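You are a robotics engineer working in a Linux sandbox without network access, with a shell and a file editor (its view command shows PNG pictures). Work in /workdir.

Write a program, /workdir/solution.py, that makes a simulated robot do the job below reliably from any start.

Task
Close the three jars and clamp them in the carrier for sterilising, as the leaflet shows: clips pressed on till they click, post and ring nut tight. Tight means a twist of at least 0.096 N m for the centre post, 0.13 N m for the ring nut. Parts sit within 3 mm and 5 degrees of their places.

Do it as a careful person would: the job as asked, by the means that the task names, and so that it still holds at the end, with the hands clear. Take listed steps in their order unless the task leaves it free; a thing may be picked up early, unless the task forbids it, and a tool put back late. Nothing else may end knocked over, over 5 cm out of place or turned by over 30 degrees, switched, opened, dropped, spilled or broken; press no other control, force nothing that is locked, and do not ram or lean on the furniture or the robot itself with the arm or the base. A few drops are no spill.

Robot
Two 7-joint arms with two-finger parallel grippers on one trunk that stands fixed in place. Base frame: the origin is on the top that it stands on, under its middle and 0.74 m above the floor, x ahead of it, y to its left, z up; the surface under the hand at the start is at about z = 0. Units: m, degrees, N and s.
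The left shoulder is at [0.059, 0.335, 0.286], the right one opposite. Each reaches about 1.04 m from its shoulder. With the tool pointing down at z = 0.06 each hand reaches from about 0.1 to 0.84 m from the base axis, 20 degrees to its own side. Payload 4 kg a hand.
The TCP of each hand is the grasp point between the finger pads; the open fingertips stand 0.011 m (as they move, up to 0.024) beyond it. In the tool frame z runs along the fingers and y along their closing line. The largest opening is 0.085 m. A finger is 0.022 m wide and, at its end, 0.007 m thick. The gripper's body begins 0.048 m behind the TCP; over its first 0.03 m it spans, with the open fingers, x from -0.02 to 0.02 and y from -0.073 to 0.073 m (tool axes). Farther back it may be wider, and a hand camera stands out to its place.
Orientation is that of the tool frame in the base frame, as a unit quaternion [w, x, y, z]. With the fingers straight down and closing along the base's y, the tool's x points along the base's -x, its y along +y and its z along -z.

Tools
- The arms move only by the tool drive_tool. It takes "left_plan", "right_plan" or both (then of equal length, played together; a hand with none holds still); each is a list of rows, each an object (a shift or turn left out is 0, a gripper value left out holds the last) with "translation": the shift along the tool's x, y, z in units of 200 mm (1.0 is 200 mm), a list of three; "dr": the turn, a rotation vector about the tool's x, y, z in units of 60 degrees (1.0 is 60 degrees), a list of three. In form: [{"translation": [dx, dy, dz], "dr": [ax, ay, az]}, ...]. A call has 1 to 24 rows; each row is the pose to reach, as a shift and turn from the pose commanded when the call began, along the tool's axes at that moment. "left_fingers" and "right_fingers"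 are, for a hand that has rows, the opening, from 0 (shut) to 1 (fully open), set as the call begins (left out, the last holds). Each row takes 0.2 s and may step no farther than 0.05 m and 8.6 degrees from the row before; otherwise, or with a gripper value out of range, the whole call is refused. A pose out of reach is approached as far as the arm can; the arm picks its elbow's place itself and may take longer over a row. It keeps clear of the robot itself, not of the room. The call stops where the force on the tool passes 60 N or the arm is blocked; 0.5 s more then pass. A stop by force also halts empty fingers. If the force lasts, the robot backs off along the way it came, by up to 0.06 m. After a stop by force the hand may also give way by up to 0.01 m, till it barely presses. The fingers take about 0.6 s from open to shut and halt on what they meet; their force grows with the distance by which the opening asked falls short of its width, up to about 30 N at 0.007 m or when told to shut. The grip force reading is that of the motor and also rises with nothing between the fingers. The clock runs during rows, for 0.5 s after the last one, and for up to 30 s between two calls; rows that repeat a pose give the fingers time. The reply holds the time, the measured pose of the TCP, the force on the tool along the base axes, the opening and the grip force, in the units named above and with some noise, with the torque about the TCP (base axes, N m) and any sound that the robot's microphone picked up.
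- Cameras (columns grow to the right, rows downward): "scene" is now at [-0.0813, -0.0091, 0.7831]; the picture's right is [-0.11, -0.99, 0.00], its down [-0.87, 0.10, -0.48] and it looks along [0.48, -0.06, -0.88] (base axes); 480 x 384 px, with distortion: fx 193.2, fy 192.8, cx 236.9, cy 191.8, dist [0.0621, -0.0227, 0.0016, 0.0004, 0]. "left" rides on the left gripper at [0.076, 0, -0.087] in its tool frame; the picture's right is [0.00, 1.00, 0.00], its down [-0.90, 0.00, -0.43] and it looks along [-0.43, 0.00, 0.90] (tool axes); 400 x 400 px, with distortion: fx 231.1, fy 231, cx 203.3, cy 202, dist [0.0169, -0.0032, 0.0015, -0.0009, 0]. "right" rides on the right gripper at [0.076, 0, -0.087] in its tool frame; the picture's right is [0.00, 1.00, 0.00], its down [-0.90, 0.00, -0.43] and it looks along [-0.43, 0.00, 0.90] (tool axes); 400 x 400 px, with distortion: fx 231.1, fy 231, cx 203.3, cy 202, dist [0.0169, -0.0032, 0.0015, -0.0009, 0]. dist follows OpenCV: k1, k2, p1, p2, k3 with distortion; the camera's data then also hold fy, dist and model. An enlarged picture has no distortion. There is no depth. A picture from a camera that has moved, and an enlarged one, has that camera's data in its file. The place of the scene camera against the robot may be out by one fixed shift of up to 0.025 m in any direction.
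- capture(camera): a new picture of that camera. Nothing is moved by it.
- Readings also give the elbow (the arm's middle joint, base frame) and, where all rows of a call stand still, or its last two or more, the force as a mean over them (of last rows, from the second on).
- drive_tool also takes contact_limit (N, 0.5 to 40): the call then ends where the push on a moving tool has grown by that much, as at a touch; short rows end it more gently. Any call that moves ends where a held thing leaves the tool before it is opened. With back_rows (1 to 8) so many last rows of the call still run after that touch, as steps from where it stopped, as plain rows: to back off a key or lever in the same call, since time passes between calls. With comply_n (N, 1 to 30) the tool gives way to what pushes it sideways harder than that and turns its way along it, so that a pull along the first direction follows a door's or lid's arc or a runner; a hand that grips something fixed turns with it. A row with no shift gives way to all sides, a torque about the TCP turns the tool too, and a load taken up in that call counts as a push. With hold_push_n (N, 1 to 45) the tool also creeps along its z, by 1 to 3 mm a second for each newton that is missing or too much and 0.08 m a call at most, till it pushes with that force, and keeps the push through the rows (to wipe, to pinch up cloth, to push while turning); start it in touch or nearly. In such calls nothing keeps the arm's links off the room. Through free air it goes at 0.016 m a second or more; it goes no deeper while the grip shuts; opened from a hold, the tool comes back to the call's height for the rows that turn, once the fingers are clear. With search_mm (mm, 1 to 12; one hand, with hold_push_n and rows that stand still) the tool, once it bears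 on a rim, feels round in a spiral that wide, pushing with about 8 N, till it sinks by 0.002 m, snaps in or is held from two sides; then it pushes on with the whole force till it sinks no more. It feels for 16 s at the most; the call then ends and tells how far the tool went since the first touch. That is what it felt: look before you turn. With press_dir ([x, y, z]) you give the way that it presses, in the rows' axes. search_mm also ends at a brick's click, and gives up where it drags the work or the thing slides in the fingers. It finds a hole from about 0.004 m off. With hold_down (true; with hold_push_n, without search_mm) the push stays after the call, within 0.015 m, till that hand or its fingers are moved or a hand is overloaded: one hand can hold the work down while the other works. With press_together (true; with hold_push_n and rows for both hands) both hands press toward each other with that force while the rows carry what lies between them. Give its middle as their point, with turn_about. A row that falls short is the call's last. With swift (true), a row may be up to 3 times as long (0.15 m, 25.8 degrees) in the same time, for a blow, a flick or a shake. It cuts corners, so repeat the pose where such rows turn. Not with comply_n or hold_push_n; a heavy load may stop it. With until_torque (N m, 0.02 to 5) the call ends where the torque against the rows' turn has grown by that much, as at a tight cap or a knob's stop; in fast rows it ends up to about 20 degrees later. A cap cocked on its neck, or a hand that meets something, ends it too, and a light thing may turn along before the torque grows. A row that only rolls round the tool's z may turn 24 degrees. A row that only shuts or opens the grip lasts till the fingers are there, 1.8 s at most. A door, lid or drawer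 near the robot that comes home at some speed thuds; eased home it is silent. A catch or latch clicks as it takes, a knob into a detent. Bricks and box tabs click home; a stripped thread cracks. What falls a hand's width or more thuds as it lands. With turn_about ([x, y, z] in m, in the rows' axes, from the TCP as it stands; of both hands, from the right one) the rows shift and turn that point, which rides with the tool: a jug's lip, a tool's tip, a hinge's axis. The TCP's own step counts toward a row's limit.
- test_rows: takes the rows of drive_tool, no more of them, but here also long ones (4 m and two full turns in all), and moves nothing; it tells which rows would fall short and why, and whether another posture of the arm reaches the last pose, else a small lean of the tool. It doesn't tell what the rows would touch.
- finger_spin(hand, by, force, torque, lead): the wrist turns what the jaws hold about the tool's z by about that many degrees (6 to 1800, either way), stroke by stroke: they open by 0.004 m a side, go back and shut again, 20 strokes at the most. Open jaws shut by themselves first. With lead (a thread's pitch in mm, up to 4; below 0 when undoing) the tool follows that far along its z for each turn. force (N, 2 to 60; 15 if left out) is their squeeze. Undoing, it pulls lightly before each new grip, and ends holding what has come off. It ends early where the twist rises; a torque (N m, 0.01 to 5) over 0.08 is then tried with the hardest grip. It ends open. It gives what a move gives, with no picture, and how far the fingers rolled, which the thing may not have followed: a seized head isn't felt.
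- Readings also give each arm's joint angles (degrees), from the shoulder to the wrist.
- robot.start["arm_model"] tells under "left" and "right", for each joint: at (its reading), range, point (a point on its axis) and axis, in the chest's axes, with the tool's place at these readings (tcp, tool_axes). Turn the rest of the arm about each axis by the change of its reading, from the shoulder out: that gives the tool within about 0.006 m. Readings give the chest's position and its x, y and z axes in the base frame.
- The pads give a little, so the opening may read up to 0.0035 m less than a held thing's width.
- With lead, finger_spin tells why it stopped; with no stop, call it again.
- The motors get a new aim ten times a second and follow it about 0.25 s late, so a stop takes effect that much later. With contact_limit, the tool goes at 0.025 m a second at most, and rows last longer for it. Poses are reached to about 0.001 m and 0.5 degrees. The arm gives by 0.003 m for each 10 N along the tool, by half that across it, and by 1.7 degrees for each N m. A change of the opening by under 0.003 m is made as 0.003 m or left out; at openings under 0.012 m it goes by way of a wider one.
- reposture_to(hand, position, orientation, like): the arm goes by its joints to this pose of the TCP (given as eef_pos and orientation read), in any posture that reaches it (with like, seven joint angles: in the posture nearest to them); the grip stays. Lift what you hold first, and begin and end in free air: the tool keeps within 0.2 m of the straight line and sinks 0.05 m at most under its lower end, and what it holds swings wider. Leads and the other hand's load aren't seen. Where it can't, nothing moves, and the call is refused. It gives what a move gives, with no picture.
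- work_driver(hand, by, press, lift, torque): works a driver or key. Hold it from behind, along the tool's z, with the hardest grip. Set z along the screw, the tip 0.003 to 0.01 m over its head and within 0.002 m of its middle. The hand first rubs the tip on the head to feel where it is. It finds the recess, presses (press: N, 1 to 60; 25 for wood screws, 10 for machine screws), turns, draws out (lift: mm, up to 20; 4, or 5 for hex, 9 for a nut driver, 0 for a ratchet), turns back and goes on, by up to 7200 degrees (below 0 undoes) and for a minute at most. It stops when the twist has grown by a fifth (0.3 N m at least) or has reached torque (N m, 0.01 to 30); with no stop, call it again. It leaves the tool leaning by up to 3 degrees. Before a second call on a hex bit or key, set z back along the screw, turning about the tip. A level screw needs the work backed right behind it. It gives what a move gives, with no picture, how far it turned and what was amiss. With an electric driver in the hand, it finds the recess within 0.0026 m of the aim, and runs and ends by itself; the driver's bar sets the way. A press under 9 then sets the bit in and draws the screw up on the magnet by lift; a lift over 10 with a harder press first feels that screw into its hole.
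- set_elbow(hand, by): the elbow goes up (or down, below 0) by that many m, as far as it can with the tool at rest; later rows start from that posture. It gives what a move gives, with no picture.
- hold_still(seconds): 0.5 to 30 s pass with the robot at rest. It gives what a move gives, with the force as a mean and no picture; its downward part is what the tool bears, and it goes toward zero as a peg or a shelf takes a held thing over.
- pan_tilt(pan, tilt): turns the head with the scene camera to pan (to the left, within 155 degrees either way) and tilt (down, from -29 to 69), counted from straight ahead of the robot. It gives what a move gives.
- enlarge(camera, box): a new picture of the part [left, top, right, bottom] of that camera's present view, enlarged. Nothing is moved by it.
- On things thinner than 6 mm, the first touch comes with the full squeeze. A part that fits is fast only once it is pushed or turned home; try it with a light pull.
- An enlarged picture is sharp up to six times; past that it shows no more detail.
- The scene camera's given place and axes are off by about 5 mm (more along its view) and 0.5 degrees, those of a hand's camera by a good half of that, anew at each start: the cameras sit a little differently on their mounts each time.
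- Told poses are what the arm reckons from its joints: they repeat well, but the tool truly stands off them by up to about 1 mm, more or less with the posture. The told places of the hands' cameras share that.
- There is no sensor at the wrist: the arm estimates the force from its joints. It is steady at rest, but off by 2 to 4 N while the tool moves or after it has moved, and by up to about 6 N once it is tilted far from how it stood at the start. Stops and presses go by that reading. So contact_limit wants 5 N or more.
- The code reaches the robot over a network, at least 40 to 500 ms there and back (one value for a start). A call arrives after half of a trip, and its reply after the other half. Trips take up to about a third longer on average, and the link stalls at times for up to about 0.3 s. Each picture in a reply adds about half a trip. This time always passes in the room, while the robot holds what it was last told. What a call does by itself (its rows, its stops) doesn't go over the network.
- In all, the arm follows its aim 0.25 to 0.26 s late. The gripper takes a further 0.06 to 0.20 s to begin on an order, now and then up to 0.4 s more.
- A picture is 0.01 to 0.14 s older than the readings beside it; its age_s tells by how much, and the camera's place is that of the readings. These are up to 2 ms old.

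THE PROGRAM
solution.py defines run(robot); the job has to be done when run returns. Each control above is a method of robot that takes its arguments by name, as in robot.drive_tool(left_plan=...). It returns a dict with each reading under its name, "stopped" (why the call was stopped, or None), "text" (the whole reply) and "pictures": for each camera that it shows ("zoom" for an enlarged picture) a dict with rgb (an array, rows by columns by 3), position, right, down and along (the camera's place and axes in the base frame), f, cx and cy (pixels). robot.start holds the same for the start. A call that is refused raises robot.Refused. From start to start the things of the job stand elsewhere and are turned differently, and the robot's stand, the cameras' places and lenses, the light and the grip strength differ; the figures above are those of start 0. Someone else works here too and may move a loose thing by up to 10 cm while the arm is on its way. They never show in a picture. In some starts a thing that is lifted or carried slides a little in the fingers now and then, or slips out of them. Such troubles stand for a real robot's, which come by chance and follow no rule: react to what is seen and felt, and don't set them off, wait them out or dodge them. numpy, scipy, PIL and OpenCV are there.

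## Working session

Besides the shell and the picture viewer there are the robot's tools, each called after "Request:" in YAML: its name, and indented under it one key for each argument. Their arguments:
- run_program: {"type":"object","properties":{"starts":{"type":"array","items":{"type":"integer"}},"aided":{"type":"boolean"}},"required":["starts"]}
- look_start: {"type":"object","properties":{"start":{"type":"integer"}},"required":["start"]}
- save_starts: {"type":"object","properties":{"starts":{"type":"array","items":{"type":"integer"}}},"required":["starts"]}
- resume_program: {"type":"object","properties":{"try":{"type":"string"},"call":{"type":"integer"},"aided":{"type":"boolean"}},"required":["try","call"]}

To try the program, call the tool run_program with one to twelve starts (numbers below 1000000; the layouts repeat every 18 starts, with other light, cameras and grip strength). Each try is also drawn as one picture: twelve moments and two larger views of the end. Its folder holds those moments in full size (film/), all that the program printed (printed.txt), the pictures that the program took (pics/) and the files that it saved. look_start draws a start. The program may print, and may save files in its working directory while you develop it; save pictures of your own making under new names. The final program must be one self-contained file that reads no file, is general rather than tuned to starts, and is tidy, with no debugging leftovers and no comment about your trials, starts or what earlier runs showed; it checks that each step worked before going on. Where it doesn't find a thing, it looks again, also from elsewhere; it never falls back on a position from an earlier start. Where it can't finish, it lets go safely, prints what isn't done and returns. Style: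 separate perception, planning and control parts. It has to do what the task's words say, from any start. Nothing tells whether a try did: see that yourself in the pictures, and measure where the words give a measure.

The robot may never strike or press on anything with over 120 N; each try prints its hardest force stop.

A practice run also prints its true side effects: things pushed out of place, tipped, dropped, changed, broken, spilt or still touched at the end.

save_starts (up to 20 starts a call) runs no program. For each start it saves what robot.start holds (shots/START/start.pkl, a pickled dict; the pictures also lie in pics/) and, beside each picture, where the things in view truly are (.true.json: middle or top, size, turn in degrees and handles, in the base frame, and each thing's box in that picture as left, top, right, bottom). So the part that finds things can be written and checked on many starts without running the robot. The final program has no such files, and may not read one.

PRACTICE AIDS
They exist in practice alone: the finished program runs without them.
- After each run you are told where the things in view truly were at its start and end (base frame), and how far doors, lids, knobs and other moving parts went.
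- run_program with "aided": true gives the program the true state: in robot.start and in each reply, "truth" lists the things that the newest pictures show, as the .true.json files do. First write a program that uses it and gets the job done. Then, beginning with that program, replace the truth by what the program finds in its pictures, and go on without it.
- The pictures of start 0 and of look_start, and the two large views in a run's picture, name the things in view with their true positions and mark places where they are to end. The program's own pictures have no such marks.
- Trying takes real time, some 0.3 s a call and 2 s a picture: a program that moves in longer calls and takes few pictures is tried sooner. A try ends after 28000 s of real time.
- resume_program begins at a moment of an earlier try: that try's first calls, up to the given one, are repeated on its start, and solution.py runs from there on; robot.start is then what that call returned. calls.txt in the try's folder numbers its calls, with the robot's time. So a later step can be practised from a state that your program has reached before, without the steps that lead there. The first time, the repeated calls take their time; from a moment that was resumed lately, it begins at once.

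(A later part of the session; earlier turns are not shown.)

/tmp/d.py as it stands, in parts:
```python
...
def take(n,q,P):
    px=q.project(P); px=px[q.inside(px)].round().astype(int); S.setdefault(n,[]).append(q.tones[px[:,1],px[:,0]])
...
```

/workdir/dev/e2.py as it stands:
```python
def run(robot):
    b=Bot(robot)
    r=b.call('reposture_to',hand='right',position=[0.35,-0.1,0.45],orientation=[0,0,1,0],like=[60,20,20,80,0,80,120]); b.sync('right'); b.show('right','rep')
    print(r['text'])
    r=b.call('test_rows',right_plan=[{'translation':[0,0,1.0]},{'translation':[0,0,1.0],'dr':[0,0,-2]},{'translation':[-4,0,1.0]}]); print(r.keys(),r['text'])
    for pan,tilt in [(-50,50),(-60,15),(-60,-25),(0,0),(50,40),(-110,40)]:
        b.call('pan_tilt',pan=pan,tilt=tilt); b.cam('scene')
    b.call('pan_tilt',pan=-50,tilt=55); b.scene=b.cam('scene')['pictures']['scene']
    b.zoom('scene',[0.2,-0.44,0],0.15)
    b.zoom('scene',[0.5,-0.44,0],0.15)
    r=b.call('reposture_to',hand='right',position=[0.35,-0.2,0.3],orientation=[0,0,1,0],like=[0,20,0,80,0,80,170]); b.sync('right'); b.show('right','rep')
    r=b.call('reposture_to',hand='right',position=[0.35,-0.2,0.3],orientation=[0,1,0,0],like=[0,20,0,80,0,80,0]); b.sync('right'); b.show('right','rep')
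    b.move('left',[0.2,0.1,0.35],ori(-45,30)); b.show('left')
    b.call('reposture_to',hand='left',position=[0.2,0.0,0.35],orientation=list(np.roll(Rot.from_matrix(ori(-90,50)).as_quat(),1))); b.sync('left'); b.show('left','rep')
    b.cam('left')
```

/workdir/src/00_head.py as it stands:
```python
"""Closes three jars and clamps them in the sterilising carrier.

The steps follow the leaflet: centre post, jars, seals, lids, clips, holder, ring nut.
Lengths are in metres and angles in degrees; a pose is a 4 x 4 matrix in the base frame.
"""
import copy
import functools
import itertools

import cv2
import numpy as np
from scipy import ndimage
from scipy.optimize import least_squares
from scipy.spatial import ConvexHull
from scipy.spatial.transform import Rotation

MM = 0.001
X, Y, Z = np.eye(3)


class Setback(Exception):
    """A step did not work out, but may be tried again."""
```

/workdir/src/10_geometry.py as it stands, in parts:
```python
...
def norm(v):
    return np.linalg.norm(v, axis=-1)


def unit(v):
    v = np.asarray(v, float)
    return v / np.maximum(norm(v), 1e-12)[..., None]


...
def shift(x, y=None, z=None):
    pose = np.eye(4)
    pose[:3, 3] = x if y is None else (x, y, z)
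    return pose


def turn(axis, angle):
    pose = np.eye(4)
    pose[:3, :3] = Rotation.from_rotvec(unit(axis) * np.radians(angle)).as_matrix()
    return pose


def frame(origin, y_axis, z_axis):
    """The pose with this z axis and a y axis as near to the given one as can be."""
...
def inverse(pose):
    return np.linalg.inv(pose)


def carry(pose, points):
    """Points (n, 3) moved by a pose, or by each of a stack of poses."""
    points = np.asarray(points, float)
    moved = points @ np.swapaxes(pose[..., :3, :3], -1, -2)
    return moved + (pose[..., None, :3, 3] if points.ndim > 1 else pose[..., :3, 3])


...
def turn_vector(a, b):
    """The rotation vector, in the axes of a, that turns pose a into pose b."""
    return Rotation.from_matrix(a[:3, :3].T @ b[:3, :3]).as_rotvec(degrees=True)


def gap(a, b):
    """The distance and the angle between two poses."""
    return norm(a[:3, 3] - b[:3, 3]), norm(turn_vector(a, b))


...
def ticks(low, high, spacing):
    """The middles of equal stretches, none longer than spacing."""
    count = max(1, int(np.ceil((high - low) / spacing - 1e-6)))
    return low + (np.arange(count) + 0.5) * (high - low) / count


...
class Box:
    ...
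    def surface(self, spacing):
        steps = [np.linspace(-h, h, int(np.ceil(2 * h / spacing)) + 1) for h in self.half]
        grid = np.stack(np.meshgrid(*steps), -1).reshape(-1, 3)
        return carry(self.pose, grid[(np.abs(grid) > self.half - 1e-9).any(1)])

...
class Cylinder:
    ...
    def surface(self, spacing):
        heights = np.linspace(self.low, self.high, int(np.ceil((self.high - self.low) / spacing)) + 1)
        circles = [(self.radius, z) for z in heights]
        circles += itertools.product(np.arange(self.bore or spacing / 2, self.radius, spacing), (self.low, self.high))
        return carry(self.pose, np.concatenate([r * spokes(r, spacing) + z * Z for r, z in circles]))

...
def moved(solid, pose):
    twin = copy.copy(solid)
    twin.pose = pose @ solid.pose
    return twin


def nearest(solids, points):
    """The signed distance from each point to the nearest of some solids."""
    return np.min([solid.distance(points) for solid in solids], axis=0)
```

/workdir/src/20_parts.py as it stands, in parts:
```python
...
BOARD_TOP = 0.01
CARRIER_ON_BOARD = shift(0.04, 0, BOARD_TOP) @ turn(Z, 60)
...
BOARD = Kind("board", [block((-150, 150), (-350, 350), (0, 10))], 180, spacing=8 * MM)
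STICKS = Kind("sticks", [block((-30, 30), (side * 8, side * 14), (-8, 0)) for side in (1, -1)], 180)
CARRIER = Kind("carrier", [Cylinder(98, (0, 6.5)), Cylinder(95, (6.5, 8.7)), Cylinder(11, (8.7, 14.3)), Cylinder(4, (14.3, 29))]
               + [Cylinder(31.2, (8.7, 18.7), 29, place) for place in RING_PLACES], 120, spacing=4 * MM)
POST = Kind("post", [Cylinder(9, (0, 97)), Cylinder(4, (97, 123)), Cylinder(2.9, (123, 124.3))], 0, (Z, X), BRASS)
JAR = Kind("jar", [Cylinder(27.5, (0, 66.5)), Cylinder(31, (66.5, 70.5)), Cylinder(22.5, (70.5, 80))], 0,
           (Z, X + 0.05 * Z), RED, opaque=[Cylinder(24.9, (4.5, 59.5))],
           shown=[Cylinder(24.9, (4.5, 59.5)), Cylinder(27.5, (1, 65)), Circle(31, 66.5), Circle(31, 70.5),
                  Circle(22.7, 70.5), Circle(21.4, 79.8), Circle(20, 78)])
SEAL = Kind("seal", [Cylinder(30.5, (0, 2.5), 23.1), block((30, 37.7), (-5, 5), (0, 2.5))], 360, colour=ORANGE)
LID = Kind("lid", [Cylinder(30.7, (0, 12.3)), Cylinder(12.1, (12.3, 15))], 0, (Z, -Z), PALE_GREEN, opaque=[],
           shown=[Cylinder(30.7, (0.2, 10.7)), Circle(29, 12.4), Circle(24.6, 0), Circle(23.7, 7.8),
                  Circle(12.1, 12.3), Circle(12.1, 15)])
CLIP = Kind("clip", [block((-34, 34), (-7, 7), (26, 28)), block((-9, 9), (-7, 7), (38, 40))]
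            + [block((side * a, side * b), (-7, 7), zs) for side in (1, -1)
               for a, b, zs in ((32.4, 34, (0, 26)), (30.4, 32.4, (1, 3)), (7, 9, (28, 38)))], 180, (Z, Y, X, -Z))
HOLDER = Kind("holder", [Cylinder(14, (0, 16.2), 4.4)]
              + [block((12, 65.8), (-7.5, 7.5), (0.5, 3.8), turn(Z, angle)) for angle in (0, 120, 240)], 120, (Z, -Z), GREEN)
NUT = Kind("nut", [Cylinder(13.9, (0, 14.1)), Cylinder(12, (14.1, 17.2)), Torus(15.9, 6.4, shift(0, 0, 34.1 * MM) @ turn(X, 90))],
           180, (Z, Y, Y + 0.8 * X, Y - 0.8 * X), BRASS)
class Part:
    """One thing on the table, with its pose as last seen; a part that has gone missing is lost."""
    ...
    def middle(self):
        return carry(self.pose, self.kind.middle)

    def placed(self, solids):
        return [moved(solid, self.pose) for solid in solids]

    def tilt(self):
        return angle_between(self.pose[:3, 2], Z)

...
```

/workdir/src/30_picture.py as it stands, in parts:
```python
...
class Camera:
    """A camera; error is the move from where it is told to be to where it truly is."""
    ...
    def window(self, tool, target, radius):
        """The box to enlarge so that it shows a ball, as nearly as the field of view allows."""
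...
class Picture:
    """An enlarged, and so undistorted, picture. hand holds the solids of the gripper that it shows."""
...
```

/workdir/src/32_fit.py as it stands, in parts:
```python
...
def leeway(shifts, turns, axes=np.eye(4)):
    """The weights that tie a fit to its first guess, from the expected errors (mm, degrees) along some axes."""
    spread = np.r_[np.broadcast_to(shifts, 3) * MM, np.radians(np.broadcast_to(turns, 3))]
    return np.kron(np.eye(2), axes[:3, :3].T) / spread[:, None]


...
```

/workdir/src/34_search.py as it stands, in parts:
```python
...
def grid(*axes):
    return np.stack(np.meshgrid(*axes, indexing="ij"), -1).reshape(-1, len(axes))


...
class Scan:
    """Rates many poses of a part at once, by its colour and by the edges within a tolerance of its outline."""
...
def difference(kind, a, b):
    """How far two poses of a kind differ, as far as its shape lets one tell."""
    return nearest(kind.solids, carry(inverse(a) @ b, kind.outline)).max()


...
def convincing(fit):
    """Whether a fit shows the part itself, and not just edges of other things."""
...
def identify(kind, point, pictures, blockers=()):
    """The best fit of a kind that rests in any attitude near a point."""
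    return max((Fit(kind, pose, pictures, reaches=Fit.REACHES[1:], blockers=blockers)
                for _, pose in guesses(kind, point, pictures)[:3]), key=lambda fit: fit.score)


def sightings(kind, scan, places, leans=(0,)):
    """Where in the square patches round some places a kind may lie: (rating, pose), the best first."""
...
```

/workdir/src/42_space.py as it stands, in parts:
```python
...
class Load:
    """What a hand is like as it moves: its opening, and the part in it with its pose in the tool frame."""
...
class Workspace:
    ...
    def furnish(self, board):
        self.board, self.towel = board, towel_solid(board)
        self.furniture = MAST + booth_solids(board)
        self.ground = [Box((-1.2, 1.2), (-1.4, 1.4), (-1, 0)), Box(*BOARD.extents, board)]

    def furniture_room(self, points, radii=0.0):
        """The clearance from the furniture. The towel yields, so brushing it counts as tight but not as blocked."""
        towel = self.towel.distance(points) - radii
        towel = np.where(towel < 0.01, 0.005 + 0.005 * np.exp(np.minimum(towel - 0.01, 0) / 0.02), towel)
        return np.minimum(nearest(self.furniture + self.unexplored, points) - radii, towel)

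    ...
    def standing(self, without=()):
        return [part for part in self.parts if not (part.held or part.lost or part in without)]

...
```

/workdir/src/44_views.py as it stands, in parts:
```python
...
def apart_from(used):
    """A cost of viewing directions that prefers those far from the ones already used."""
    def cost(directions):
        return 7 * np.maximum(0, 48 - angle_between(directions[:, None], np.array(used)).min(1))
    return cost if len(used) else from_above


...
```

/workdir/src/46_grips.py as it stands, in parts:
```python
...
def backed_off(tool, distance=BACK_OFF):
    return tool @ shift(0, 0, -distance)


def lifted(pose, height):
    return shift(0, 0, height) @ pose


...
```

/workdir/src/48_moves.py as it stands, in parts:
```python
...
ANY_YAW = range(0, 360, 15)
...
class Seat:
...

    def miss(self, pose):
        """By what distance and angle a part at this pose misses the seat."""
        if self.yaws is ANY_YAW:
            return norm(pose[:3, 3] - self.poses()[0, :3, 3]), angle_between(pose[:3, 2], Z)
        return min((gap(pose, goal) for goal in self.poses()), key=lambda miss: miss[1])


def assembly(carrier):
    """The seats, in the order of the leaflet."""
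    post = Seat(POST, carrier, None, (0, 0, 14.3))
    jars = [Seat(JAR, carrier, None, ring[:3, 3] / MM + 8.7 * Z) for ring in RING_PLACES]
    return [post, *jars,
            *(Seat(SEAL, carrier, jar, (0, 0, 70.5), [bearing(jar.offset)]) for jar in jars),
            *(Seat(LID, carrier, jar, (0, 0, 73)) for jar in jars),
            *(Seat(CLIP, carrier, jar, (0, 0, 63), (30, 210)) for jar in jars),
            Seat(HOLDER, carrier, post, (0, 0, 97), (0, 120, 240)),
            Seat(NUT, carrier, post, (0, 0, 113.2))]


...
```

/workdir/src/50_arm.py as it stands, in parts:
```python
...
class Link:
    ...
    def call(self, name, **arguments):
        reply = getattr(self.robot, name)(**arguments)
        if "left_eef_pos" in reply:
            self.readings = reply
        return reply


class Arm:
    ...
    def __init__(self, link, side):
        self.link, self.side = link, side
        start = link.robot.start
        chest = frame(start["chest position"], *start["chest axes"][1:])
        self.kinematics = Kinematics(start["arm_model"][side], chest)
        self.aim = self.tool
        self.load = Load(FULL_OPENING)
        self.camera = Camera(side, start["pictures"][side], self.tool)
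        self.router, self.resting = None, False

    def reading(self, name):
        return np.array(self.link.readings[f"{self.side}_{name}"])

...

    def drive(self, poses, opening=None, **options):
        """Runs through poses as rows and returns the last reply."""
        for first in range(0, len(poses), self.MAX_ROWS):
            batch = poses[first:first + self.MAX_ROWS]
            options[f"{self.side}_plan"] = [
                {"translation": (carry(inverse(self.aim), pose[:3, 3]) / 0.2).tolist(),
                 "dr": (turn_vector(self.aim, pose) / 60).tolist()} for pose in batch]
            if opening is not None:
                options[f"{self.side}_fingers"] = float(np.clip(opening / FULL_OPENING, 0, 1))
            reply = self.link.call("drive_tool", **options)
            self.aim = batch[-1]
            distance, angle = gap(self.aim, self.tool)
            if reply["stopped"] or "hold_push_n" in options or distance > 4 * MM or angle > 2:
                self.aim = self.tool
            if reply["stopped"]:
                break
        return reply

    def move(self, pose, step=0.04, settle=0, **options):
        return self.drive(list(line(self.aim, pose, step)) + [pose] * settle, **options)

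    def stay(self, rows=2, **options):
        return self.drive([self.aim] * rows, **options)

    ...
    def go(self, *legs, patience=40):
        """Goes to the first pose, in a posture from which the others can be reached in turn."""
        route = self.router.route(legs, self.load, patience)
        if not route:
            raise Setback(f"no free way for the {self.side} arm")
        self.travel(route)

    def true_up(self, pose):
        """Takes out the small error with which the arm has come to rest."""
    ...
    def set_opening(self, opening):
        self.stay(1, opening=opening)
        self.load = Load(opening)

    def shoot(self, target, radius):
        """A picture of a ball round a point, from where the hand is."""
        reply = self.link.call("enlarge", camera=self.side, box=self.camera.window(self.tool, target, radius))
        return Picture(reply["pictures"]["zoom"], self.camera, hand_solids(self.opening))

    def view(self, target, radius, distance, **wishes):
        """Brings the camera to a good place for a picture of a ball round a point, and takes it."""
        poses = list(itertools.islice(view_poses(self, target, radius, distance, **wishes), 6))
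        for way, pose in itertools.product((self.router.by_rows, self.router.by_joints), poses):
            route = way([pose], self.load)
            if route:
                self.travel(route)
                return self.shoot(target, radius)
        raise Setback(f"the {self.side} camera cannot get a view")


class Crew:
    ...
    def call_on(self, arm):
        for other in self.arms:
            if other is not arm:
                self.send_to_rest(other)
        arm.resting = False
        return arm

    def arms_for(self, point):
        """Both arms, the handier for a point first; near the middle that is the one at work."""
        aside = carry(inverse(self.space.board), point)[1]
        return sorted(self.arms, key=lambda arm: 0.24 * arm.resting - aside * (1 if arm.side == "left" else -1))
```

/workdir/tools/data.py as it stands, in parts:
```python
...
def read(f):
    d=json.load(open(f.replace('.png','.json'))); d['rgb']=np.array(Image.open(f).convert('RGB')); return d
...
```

```bash
cd /workdir && export OMP_NUM_THREADS=1 && cat > src/60_lookout.py <<'E'
# ======================================================================================
# Control: looking for the parts
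# ======================================================================================

STOCK = {SEAL: 3, HOLDER: 1, JAR: 3, LID: 3, NUT: 1, POST: 1, CLIP: 3}
WIDE_REACHES = (4 * MM, 3 * MM, 2 * MM, 1 * MM, 0.6 * MM, 0.4 * MM)
LOW_LEVEL = 0.8 * BOARD_TOP


def find_board(link):
    """Roughly where the board lies, judged by the carrier as the head's camera shows it."""
    places = grid(ticks(0.2, 0.6, PATCH), ticks(-0.32, 0.24, PATCH), (BOARD_TOP,))
    for pan in (None, 0, -20, 20):
        if pan is not None:
            link.call("pan_tilt", pan=pan, tilt=60)
        camera = Camera("scene", link.call("capture", camera="scene")["pictures"]["scene"])
        reply = link.call("enlarge", camera="scene", box=camera.window(np.eye(4), places.mean(0), 0.46))
        found = sightings(CARRIER, Scan([Picture(reply["pictures"]["zoom"], camera)], 4 * MM), places)
        if found and found[0][0] > 0.38:
            return shift(found[0][1][:3, 3] - CARRIER_ON_BOARD[:3, 3])
    raise Setback("the carrier is not to be seen")


def patches_round(point, reach, level):
    across = ticks(-reach, reach, PATCH)
    return grid(point[0] + across, point[1] + across, (level,))


class Lookout:
    """Finds the parts with the hands' cameras and keeps their poses up to date."""

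    TILES = [(0.19, 0.093), (0, 0.093), (-0.19, 0.093), (-0.19, 0.28), (0, 0.28), (0.19, 0.28)]

    def __init__(self, crew):
        self.crew, self.space = crew, crew.space
        self.carrier = Part(CARRIER, self.space.board @ CARRIER_ON_BOARD)
        self.carrier.fitted = True

    def views(self, arm, target, radius, distance, count, yaws=itertools.repeat(range(0, 360, 30))):
        """Pictures of a ball from directions far apart, as many of them as the arm can take."""
        pictures = []
        for _, choice in zip(range(count), yaws):
            used = [unit(picture.pose[:3, 3] - target) for picture in pictures[-2:]]
            with contextlib.suppress(Unreachable):
                pictures.append(arm.view(target, radius, distance, direction_cost=apart_from(used), yaws=choice))
        return pictures

    def blockers(self, point, without=()):
        """The solids of the parts that may hide a point."""
        return [solid for part in self.space.parts if not (part.lost or part in without or part.kind is LID)
                and norm(part.middle() - point) < part.kind.radius + 0.1 for solid in part.placed(part.kind.opaque)]

    def fit(self, part, pictures, ties, guess=None, **options):
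        guess = part.pose if guess is None else guess
        return Fit(part.kind, guess, pictures, ties, blockers=self.blockers(part.middle(), [part]), **options)

    def find_carrier(self, arm):
        """Finds the carrier near where it was; what is fitted to it has gone along."""
        was = self.carrier.pose
        pictures = self.views(arm, was[:3, 3], 0.16, 0.34, 2)
        for _, pose in sightings(CARRIER, Scan(pictures, 3 * MM), patches_round(was[:3, 3], 0.12, BOARD_TOP))[:3]:
            pose = pose @ turn(Z, 120 * round(turn_vector(pose, was)[2] / 120))
            fit = Fit(CARRIER, pose, pictures, STANDING, WIDE_REACHES)
            if fit.score > 0.2:
                for part in self.space.parts:
                    if part.fitted:
                        part.pose = fit.pose @ inverse(was) @ part.pose
                self.carrier.pose, self.carrier.lost = fit.pose, False
                return
        raise Setback("the carrier is not to be seen")

    def calibrate(self, arm):
        """Finds how the hand's camera truly sits, from views of the carrier from all sides."""
        side = 1 if arm.side == "left" else -1
        yaws = [[side * yaw + change for change in (0, 30, -30)] for yaw in (0, 90, 180, 270)]
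        pictures = self.views(arm, self.carrier.middle(), 0.105, 0.23, 4, yaws)
        fit = Fit(CARRIER, self.carrier.pose, pictures, leeway((5, 5, 0.2), (0.1, 0.1, 5)), WIDE_REACHES, calibrate=True)
        if fit.score < 0.3:
            arm.camera.error = np.eye(4)
            raise Setback("the carrier does not show clearly")
        self.carrier.pose = fit.pose

    def tiles(self, arm, radius=0.15):
        """Pictures that cover the arm's half of the table."""
        side, pictures = 1 if arm.side == "left" else -1, []
        for x, y in self.TILES:
            target = carry(self.space.board, (x, side * y, 0.015))
            pictures += self.views(arm, target, radius, 0.34, 1, [range(0, 360, 90)])
        return pictures

    def table_patches(self):
        return carry(self.space.board, grid(ticks(-0.32, 0.32, PATCH), ticks(-0.4, 0.4, PATCH), (LOW_LEVEL,)))

    def survey(self):
        """Measures the table and finds every part on it."""
        arms = sorted(self.crew.arms, key=lambda arm: norm(arm.tool[:2, 3] - self.carrier.pose[:2, 3]))
        self.find_carrier(arms[0])
        self.space.furnish(self.carrier.pose @ inverse(CARRIER_ON_BOARD))
        pictures = []
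        for arm in arms:
            self.calibrate(self.crew.call_on(arm))
            pictures += self.tiles(arm)
        self.space.furnish(Fit(BOARD, self.carrier.pose @ inverse(CARRIER_ON_BOARD), pictures,
                               leeway((2, 2, 0.1), (0.05, 0.05, 1))).pose)
        self.space.parts, self.space.unexplored = [self.carrier], []
        self.search(pictures, self.table_patches())

    def missing(self, kind):
        return STOCK[kind] - sum(part.kind is kind and not part.lost for part in self.space.parts)

    def vacant(self, kind, pose):
        """Whether a part could lie at a pose without being inside something else."""
        points = carry(pose, kind.outline)
        others = [solid for part in self.space.standing() for solid in part.placed(part.kind.solids)]
        inside = np.minimum(nearest(others + self.space.columns, points), self.space.furniture_room(points)) < -1.5 * MM
        return inside.mean() < 0.15 and all(
            norm(part.middle() - carry(pose, kind.middle)) > 0.012 for part in self.space.standing() if not part.fitted)

    def search(self, pictures, places, leans=(0,)):
        """Picks out the missing parts in some pictures, and checks each of them from close by."""
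        scan, queues, nominees = Scan(pictures, 2.5 * MM), {}, []

        def blank(part):
            for solid in part.placed(part.kind.solids):
                scan.blank(solid.surface(0.01))

        def nominate(kind):
            pose = next(queues[kind], None)
            if pose is not None:
                nominees.append(Part(kind, pose))
                self.space.parts.append(nominees[-1])
                blank(nominees[-1])

        for part in self.space.standing():
            if not part.fitted or places[0, 2] < BOARD_TOP:
                blank(part)
        for kind in filter(self.missing, STOCK):
            poses = (pose for _, pose in sightings(kind, scan, places, leans))
            queues[kind] = itertools.islice(filter(functools.partial(self.vacant, kind), poses), self.missing(kind) + 2)
            for _ in range(self.missing(kind)):
                nominate(kind)
        while nominees:
            hand = min(self.crew.arms, key=lambda arm: arm.resting).tool[:3, 3]
            part = min(nominees, key=lambda part: norm(part.middle() - hand) + self.crew.arms_for(part.middle())[0].resting)
            nominees.remove(part)
            if not self.examine(part, places[0, 2]):
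                self.space.parts.remove(part)
                nominate(part.kind)

    def examine(self, part, level):
        """Measures a part that rests near its pose on about this level, from close by. Tells whether it is there."""
        kind, point = part.kind, np.r_[part.middle()[:2], level + 0.004 * (part.kind is SEAL)]
        for arm in self.crew.arms_for(point):
            pictures = self.views(self.crew.call_on(arm), part.middle(), kind.radius + 0.015,
                                  0.19 + max(0, kind.radius - 0.045), 3)
            if len(pictures) > 1:
                break
        else:
            return False
        fit = identify(kind, point, pictures, self.blockers(point, [part]))
        twins = [other for other in self.space.standing([part])
                 if other.kind is kind and difference(kind, other.pose, fit.pose) < 4 * MM]
        if twins or not convincing(fit):
            return False
        part.pose, part.lost = fit.pose, False
        if kind is SEAL and part.tilt() < 3 and abs(part.pose[2, 3] - BOARD_TOP + STICKS.extents[2, 0]) < 2 * MM:
            self.space.parts.append(Part(STICKS, part.pose))
        return True

    def confirm(self, arm, part):
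        """Checks, from where the hand is, that a part still lies where it did, and brings its pose up to date."""
        fit = self.fit(part, [arm.shoot(part.middle(), part.kind.radius + 0.01)], leeway((2, 2, 0.3), (0.5, 0.5, 2)))
        distance, angle = gap(part.pose, fit.pose)
        if not convincing(fit) or distance > 3 * MM or angle > 5:
            part.lost = True
            raise Setback(f"the {part.kind.name} is not where it was")
        part.pose = fit.pose

    def find_again(self):
        """Looks for the parts that are missing: first round where they were, then all over the table."""
        if self.carrier.lost:
            self.find_carrier(self.crew.call_on(self.crew.arms_for(self.carrier.middle())[0]))
        for part in [part for part in self.space.parts if part.lost]:
            self.space.parts.remove(part)
            point = np.r_[part.middle()[:2], 0.02]
            arm = self.crew.call_on(self.crew.arms_for(point)[0])
            pictures = self.views(arm, point, 0.15, 0.34, 2)
            for leans in ((0,), (0, 24)):
                self.search(pictures, patches_round(point, 0.16, LOW_LEVEL), leans)
        if any(map(self.missing, STOCK)):
            pictures = [picture for arm in self.crew.arms_for(self.carrier.middle())
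                        for picture in self.tiles(self.crew.call_on(arm))]
            for leans in ((0,), (0, 24)):
                self.search(pictures, self.table_patches(), leans)


E
python3 - <<'E'
p='/workdir/src/00_head.py'; s=open(p).read()
s=s.replace("import copy\n","import contextlib\nimport copy\n")
s=s.replace('''may be tried again."""
''','''may be tried again."""


class Unreachable(Setback):
    """No free way to a pose was found; nothing has moved."""
''')
open(p,'w').write(s)
p='/workdir/src/50_arm.py'; s=open(p).read()
s=s.replace('raise Setback(f"no free way','raise Unreachable(f"no free way').replace('raise Setback(f"the {self.side} camera cannot','raise Unreachable(f"the {self.side} camera cannot')
open(p,'w').write(s)
E
cat > src/70_handler.py <<'E'
# ======================================================================================
# Control: picking and placing
# ======================================================================================

TOUCH = 6.0


class Handler:
    """Takes parts up and sets them down."""

    def __init__(self, crew, lookout, planner):
        self.crew, self.space, self.lookout, self.planner = crew, crew.space, lookout, planner

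    def pick(self, move):
        arm, part, grip = self.crew.call_on(move.arm), move.part, move.grip
        tool = part.pose @ grip.pose
        arm.set_opening(grip.opening)
        arm.go(backed_off(tool), tool, lifted(tool, 0.03))
        self.lookout.confirm(arm, part)
        tool = part.pose @ grip.pose
        arm.move(backed_off(tool, 0.8 * BACK_OFF))
        part.lost = True
        if arm.move(tool, step=0.01, contact_limit=8)["stopped"] and gap(arm.tool, tool)[0] > 1.5 * MM:
            raise Setback(f"the hand met something on its way to the {part.kind.name}")
        arm.true_up(tool)
        arm.stay(1, opening=max(grip.width - 0.015, 0))
        if not arm.holds(grip.width):
            raise Setback(f"the fingers did not close on the {part.kind.name}")
        part.lost, part.held = False, True
        arm.load = Load(grip.width, part, inverse(grip.pose))
        arm.move(lifted(arm.aim, 0.025), step=0.008)
        self.check_hold(arm)

    def check_hold(self, arm):
        """Measures how the part sits in the fingers."""
        load, part = arm.load, arm.load.part
        part.pose = arm.tool @ load.hold
        if not arm.holds(load.opening):
            raise Setback(f"the {part.kind.name} has slipped out")
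        picture = arm.shoot(part.middle(), part.kind.radius + 0.01)
        fit = self.lookout.fit(part, [picture], leeway((3, 0.5, 3), (1.5, 4, 1.5), arm.tool))
        if convincing(fit):
            part.pose = fit.pose
            arm.load = Load(load.opening, part, inverse(arm.tool) @ fit.pose)

    def carry_to(self, arm, goals, height):
        """Brings the load to a height above the first goal that it can get to, and returns that goal."""
        for goal in goals[:5]:
            tool = goal @ inverse(arm.load.hold)
            with contextlib.suppress(Unreachable):
                arm.go(lifted(tool, height), tool, backed_off(tool))
                self.check_hold(arm)
                return goal
        raise Unreachable(f"no free way with the {arm.load.part.kind.name}")

    def lower(self, arm, goal, beyond=3 * MM):
        """Lowers the load onto a goal till it touches, and returns by how much it stays above."""
        tool = goal @ inverse(arm.load.hold)
        arm.move(lifted(tool, -beyond), step=3 * MM, contact_limit=TOUCH)
        arm.load.part.pose = arm.tool @ arm.load.hold
        return arm.tool[2, 3] - tool[2, 3]

    def let_go(self, arm, opening):
        part = arm.load.part
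        arm.set_opening(opening)
        part.held = False
        arm.move(backed_off(arm.aim), step=0.015)

    def set_down(self, arm, goals, opening):
        """Sets the load down on the board, and measures how it has come to rest."""
        part, goal = arm.load.part, self.carry_to(arm, goals, 0.02)
        arm.move(lifted(goal @ inverse(arm.load.hold), 6 * MM), step=0.01, contact_limit=TOUCH)
        self.lower(arm, goal, 5 * MM)
        self.let_go(arm, opening)
        part.lost = not self.lookout.examine(part, LOW_LEVEL)

    def line_up(self, arm, seat, goals):
        """Brings the load just over its seat, by pictures of both, and returns the pose in which it is to end."""
        support = seat.support()
        clearance = support.pose[2, 3] + seat.crest() - goals[0][2, 3] + 5 * MM
        goal = self.carry_to(arm, goals, clearance + 0.012)
        for _ in range(4):
            arm.move(lifted(goal @ inverse(arm.load.hold), clearance), step=0.008, settle=1)
            self.check_hold(arm)
            self.lookout.sight(arm, support)
            goal = seat.nearest_pose(arm.load.part.pose)
            distance, angle = gap(lifted(goal, clearance), arm.load.part.pose)
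            if distance < 0.6 * MM and angle < 1.2:
                break
        arm.true_up(lifted(goal @ inverse(arm.load.hold), clearance))
        return goal


E
python3 - <<'E'
p='/workdir/src/50_arm.py'; s=open(p).read()
s=s.replace('''    def drive(self, poses''','''    def holds(self, width):
        """Whether the fingers press on something of about this width."""
        return -4.5 * MM < self.opening - width < 3 * MM and self.reading("gripper_force") > 8

    def drive(self, poses''')
open(p,'w').write(s)
p='/workdir/src/48_moves.py'; s=open(p).read()
a=s.index('    def miss(self'); b=s.index('def assembly')
s=s[:a]+'''    def nearest_pose(self, pose):
        """The pose on the seat that is turned most like a given one."""
        if self.yaws is ANY_YAW:
            return frame(self.poses()[0, :3, 3], pose[:3, 1], Z)
        return min(self.poses(), key=lambda goal: gap(pose, goal)[1])

    def crest(self):
        """The height over its support's origin that a part has to clear as it comes over the seat."""
        top = self.support().kind.extents[2, 1]
        return top + 8 * MM * (self.kind is CLIP)


'''+s[b:]
open(p,'w').write(s)
p='/workdir/src/60_lookout.py'; s=open(p).read()
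s=s.replace('''    def find_again(self):''','''    def sight(self, arm, part):
        """Measures a part of the assembly from where the hand is."""
        picture = arm.shoot(part.middle(), part.kind.radius + 0.005)
        fit = self.fit(part, [picture], leeway((2, 2, 0.3), (0.2, 0.2, 1)))
        if fit.score > 0.2:
            part.pose = fit.pose

    def find_again(self):''')
open(p,'w').write(s)
E
```

```text
(no output)
```

```bash
cd /workdir && cat dev/e4.py; cut -c1-700 runs/009_start0/printed.txt | tail -22; sed -n 28,40p runs/009_start0/calls.txt | cut -c1-260; cut -c1-330 runs/012_start0/printed.txt | head -14
```

```text
def run(robot):
    b=Dbg(robot); L,R=b.L,b.R
    R.go(ori([0.45,-0.15,0.32],-90))
    b.look(L,[0.45,-0.15,0.38],90,-64.5,0.36,0.125)
    for w in (0.06,0.02):
        R.set_opening(w); b.show(R,'w')
        b.zoom(L,[0.45,-0.15,0.38],0.125)
    R.go(ori([0.45,-0.15,0.32],-180)); b.zoom(L,[0.45,-0.15,0.41],0.15)
    R.set_opening(0.06); b.zoom(L,[0.45,-0.15,0.36],0.075)
    R.set_opening(0.085); b.zoom(L,[0.45,-0.15,0.36],0.075)
    R.set_opening(0.02); b.zoom(L,[0.45,-0.15,0.36],0.075)
    R.go(ori([0.3,-0.28,0.35],-150))
    L.go(ori([0.255,0.015,0.2],150),ori([0.255,0.015,0.105],150))
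    L.move(ori([0.255,0.015,0.105],150),opening=0.04)
    L.stay(1,opening=0); b.show(L,'grip')
    L.move(up(L.aim,0.05),settle=2); b.show(L,'lift'); b.zoom(L,[0.255,0.015,0.13],0.06)
    L.move(ori([0.405,-0.055,0.145],150),settle=2); b.show(L,'hover'); b.tr('post')
    L.move(up(L.aim,-0.03),step=0.003,contact_limit=6); b.show(L,'touch'); b.tr('post')
    L.stay(4,hold_push_n=8,search_mm=5); b.show(L,'search'); b.tr('post')
    for i in range(3):
        r=b.link.call('finger_spin',hand='left',by=1800,force=20,torque=0.15,lead=1.25); L.aim=L.tool; b.show(L,'spin'); b.tr('post'); b.tr('carrier base','left')
[4] w t=9.1 p=[ 0.4502 -0.1503  0.3201] d=[ 0.2 -0.3  0.1] F=[-2.1 -0.9 -0.1] M=[ 0.29 -0.43  0.23] open=0.0604 g=0.1 
[6] w t=11.1 p=[ 0.4502 -0.1503  0.3201] d=[ 0.2 -0.3  0.1] F=[-2.  -0.7 -0.2] M=[ 0.26 -0.42  0.21] open=0.0204 g=0.0 
[21] grip t=35.8 p=[0.2552 0.0147 0.1049] d=[ 0.2 -0.3 -0.1] F=[ 1.3 -0.8 -2.8] M=[ 0.05  0.16 -0.09] open=0.018 g=29.8 
[22] lift t=37.5 p=[0.255  0.015  0.1556] d=[0.  0.  0.6] F=[ 0.2 -0.3 -4.8] M=[0.11 0.16 0.05] open=0.018 g=29.7 
[24] hover t=40.4 p=[ 0.405  -0.0553  0.1454] d=[ 0.  -0.3  0.4] F=[ 1.  -0.1 -3.2] M=[-0.04  0.26 -0.02] open=0.018 g=29.2 
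   TRUE post [([0.405, -0.055, 0.113], -90.0, 0, [0.05, 0.175])]
[26] touch t=43.6 p=[ 0.4049 -0.055   0.1251] d=[0. 0. 0.] F=[ 1.9 -0.2 -3.9] M=[-0.03  0.24  0.13] open=0.018 g=30.0 ["stopped in row 9 (left hand): the force on the tool changed by as much as was asked; the commanded pose now lies on the row's line, as far along as the tool got"]
   TRUE post [([0.405, -0.055, 0.092], -90.0, 0, [0.03, 0.155])]
   !! call 28 drive_tool stopped in row 4 (left hand): it sank and bears again, or is held from two sides; the commanded pose is now the measured one
[28] search t=50.9 p=[ 0.4024 -0.0529  0.1252] d=[0. 0. 0.] F=[-2.8  2.2 -1.8] M=[0.16 0.17 0.17] open=0.018 g=29.6 ['the left tool went since the first touch: [-0.0028, 0.0021, -0.0001]', 'stopped in row 4 (left hand): it sank and bears again, or is held from two sides; the commanded pose is now the measured one']
   TRUE post [([0.403, -0.053, 0.092], -90.0, 0, [0.03, 0.155])]
[30] spin t=113.5 p=[ 0.4027 -0.0528  0.1224] d=[0. 0. 0.] F=[ 0.6 -0.8 -0.8] M=[0.19 0.18 0.02] open=0.0281 g=0.0 ['fingers rolled: 940.0', 'strokes: 6']
   TRUE post [([0.403, -0.053, 0.089], 49.0, 0, [0.027, 0.151])]
   TRUE carrier base [([0.403, -0.053, 0.025], -90.0, 0, [0.01, 0.039])]
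   !! call 33 finger_spin the twist at the wrist rose to the torque asked for
[33] spin t=165.1 p=[ 0.4032 -0.0528  0.1205] d=[0. 0. 0.] F=[-0.8  0.4 -2.3] M=[0.02 0.03 0.06] open=0.0281 g=0.1 ['fingers rolled: 477.0', 'strokes: 5', 'stopped: the twist at the wrist rose to the torque asked for']
   TRUE post [([0.403, -0.053, 0.087], -86.0, 0, [0.025, 0.15])]
   TRUE carrier base [([0.403, -0.053, 0.025], -90.0, 0, [0.01, 0.039])]
   !! call 36 finger_spin the twist at the wrist rose to the torque asked for
[36] spin t=177.6 p=[ 0.4032 -0.0528  0.1203] d=[0. 0. 0.] F=[-1.   0.1 -2.7] M=[ 0.02 -0.03 -0.02] open=0.0281 g=0.0 ['fingers rolled: 2.0', 'strokes: 2', 'stopped: the twist at the wrist rose to the torque asked for']
   TRUE post [([0.403, -0.053, 0.087], -84.0, 0, [0.025, 0.15])]
   TRUE carrier base [([0.403, -0.053, 0.025], -90.0, 0, [0.01, 0.039])]
28 50.9 s drive_tool
29 51.2 s capture
30 113.5 s finger_spin
31 113.9 s capture
32 114.3 s capture
33 165.1 s finger_spin
34 165.4 s capture
35 165.9 s capture
36 177.6 s finger_spin
37 177.9 s capture
38 178.5 s capture
tab
[10.0s] at tab p=[322.2 235.3  38.8] F=[-0.6 -0.2 -0.3] M=[0.01 0.02 0.01] o=0.024 g=0.0 
[11.3s] grip p=[322.1 234.9  39. ] F=[-0.4 -0.4 -0.3] M=[0.03 0.05 0.01] o=0.01 g=29.7 
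   TRUE seal [([0.365, 0.235, 0.019], [0.061, 0.068, 0.002], -90.0, 0, [0.018, 0.021])]
[13.0s] lift p=[321.9 235.3  69.7] F=[-0.8 -0.4 -1.8] M=[ 0.01  0.02 -0.07] o=0.01 g=29.7 
   TRUE seal [([0.365, 0.235, 0.05], [0.061, 0.068, 0.002], -90.0, 0, [0.048, 0.051])]
   TRUE seal [([0.371, 0.096, 0.095], [0.061, 0.068, 0.002], -90.0, 0, [0.094, 0.096])]
[21.8s] lowered p=[328.4  95.7 110.5] F=[ 0.2  1.  -0.9] M=[-0.26  0.16  0.09] o=0.01 g=30.4 ["stopped in row 4 (left hand): the force on the tool changed by as much as was asked; the commanded pose now lies on the row's line, as far along as the tool got"]
   TRUE seal [([0.371, 0.096, 0.091], [0.061, 0.068, 0.002], -90.0, 0, [0.089, 0.092])]
   TRUE seal [([0.37, 0.096, 0.088], [0.061, 0.068, 0.002], -90.0, 10, [0.081, 0.095])]
wall
[34.0s] at wall p=[461.8 260.6  42.3] F=[-2.4 -1.4 21.1] M=[-0.41  0.1   0.13] o=0.0184 g=2.0 
[35.6s] grip p=[462.1 256.3  41.7] F=[-2.1 -9.  18.9] M=[-0.12  0.17  0.03] o=0.0 g=19.5 
   TRUE seal [([0.458, 0.244, 0.036], [0.061, 0.068, 0.002], -102.0, 59, [0.006, 0.066])]
```

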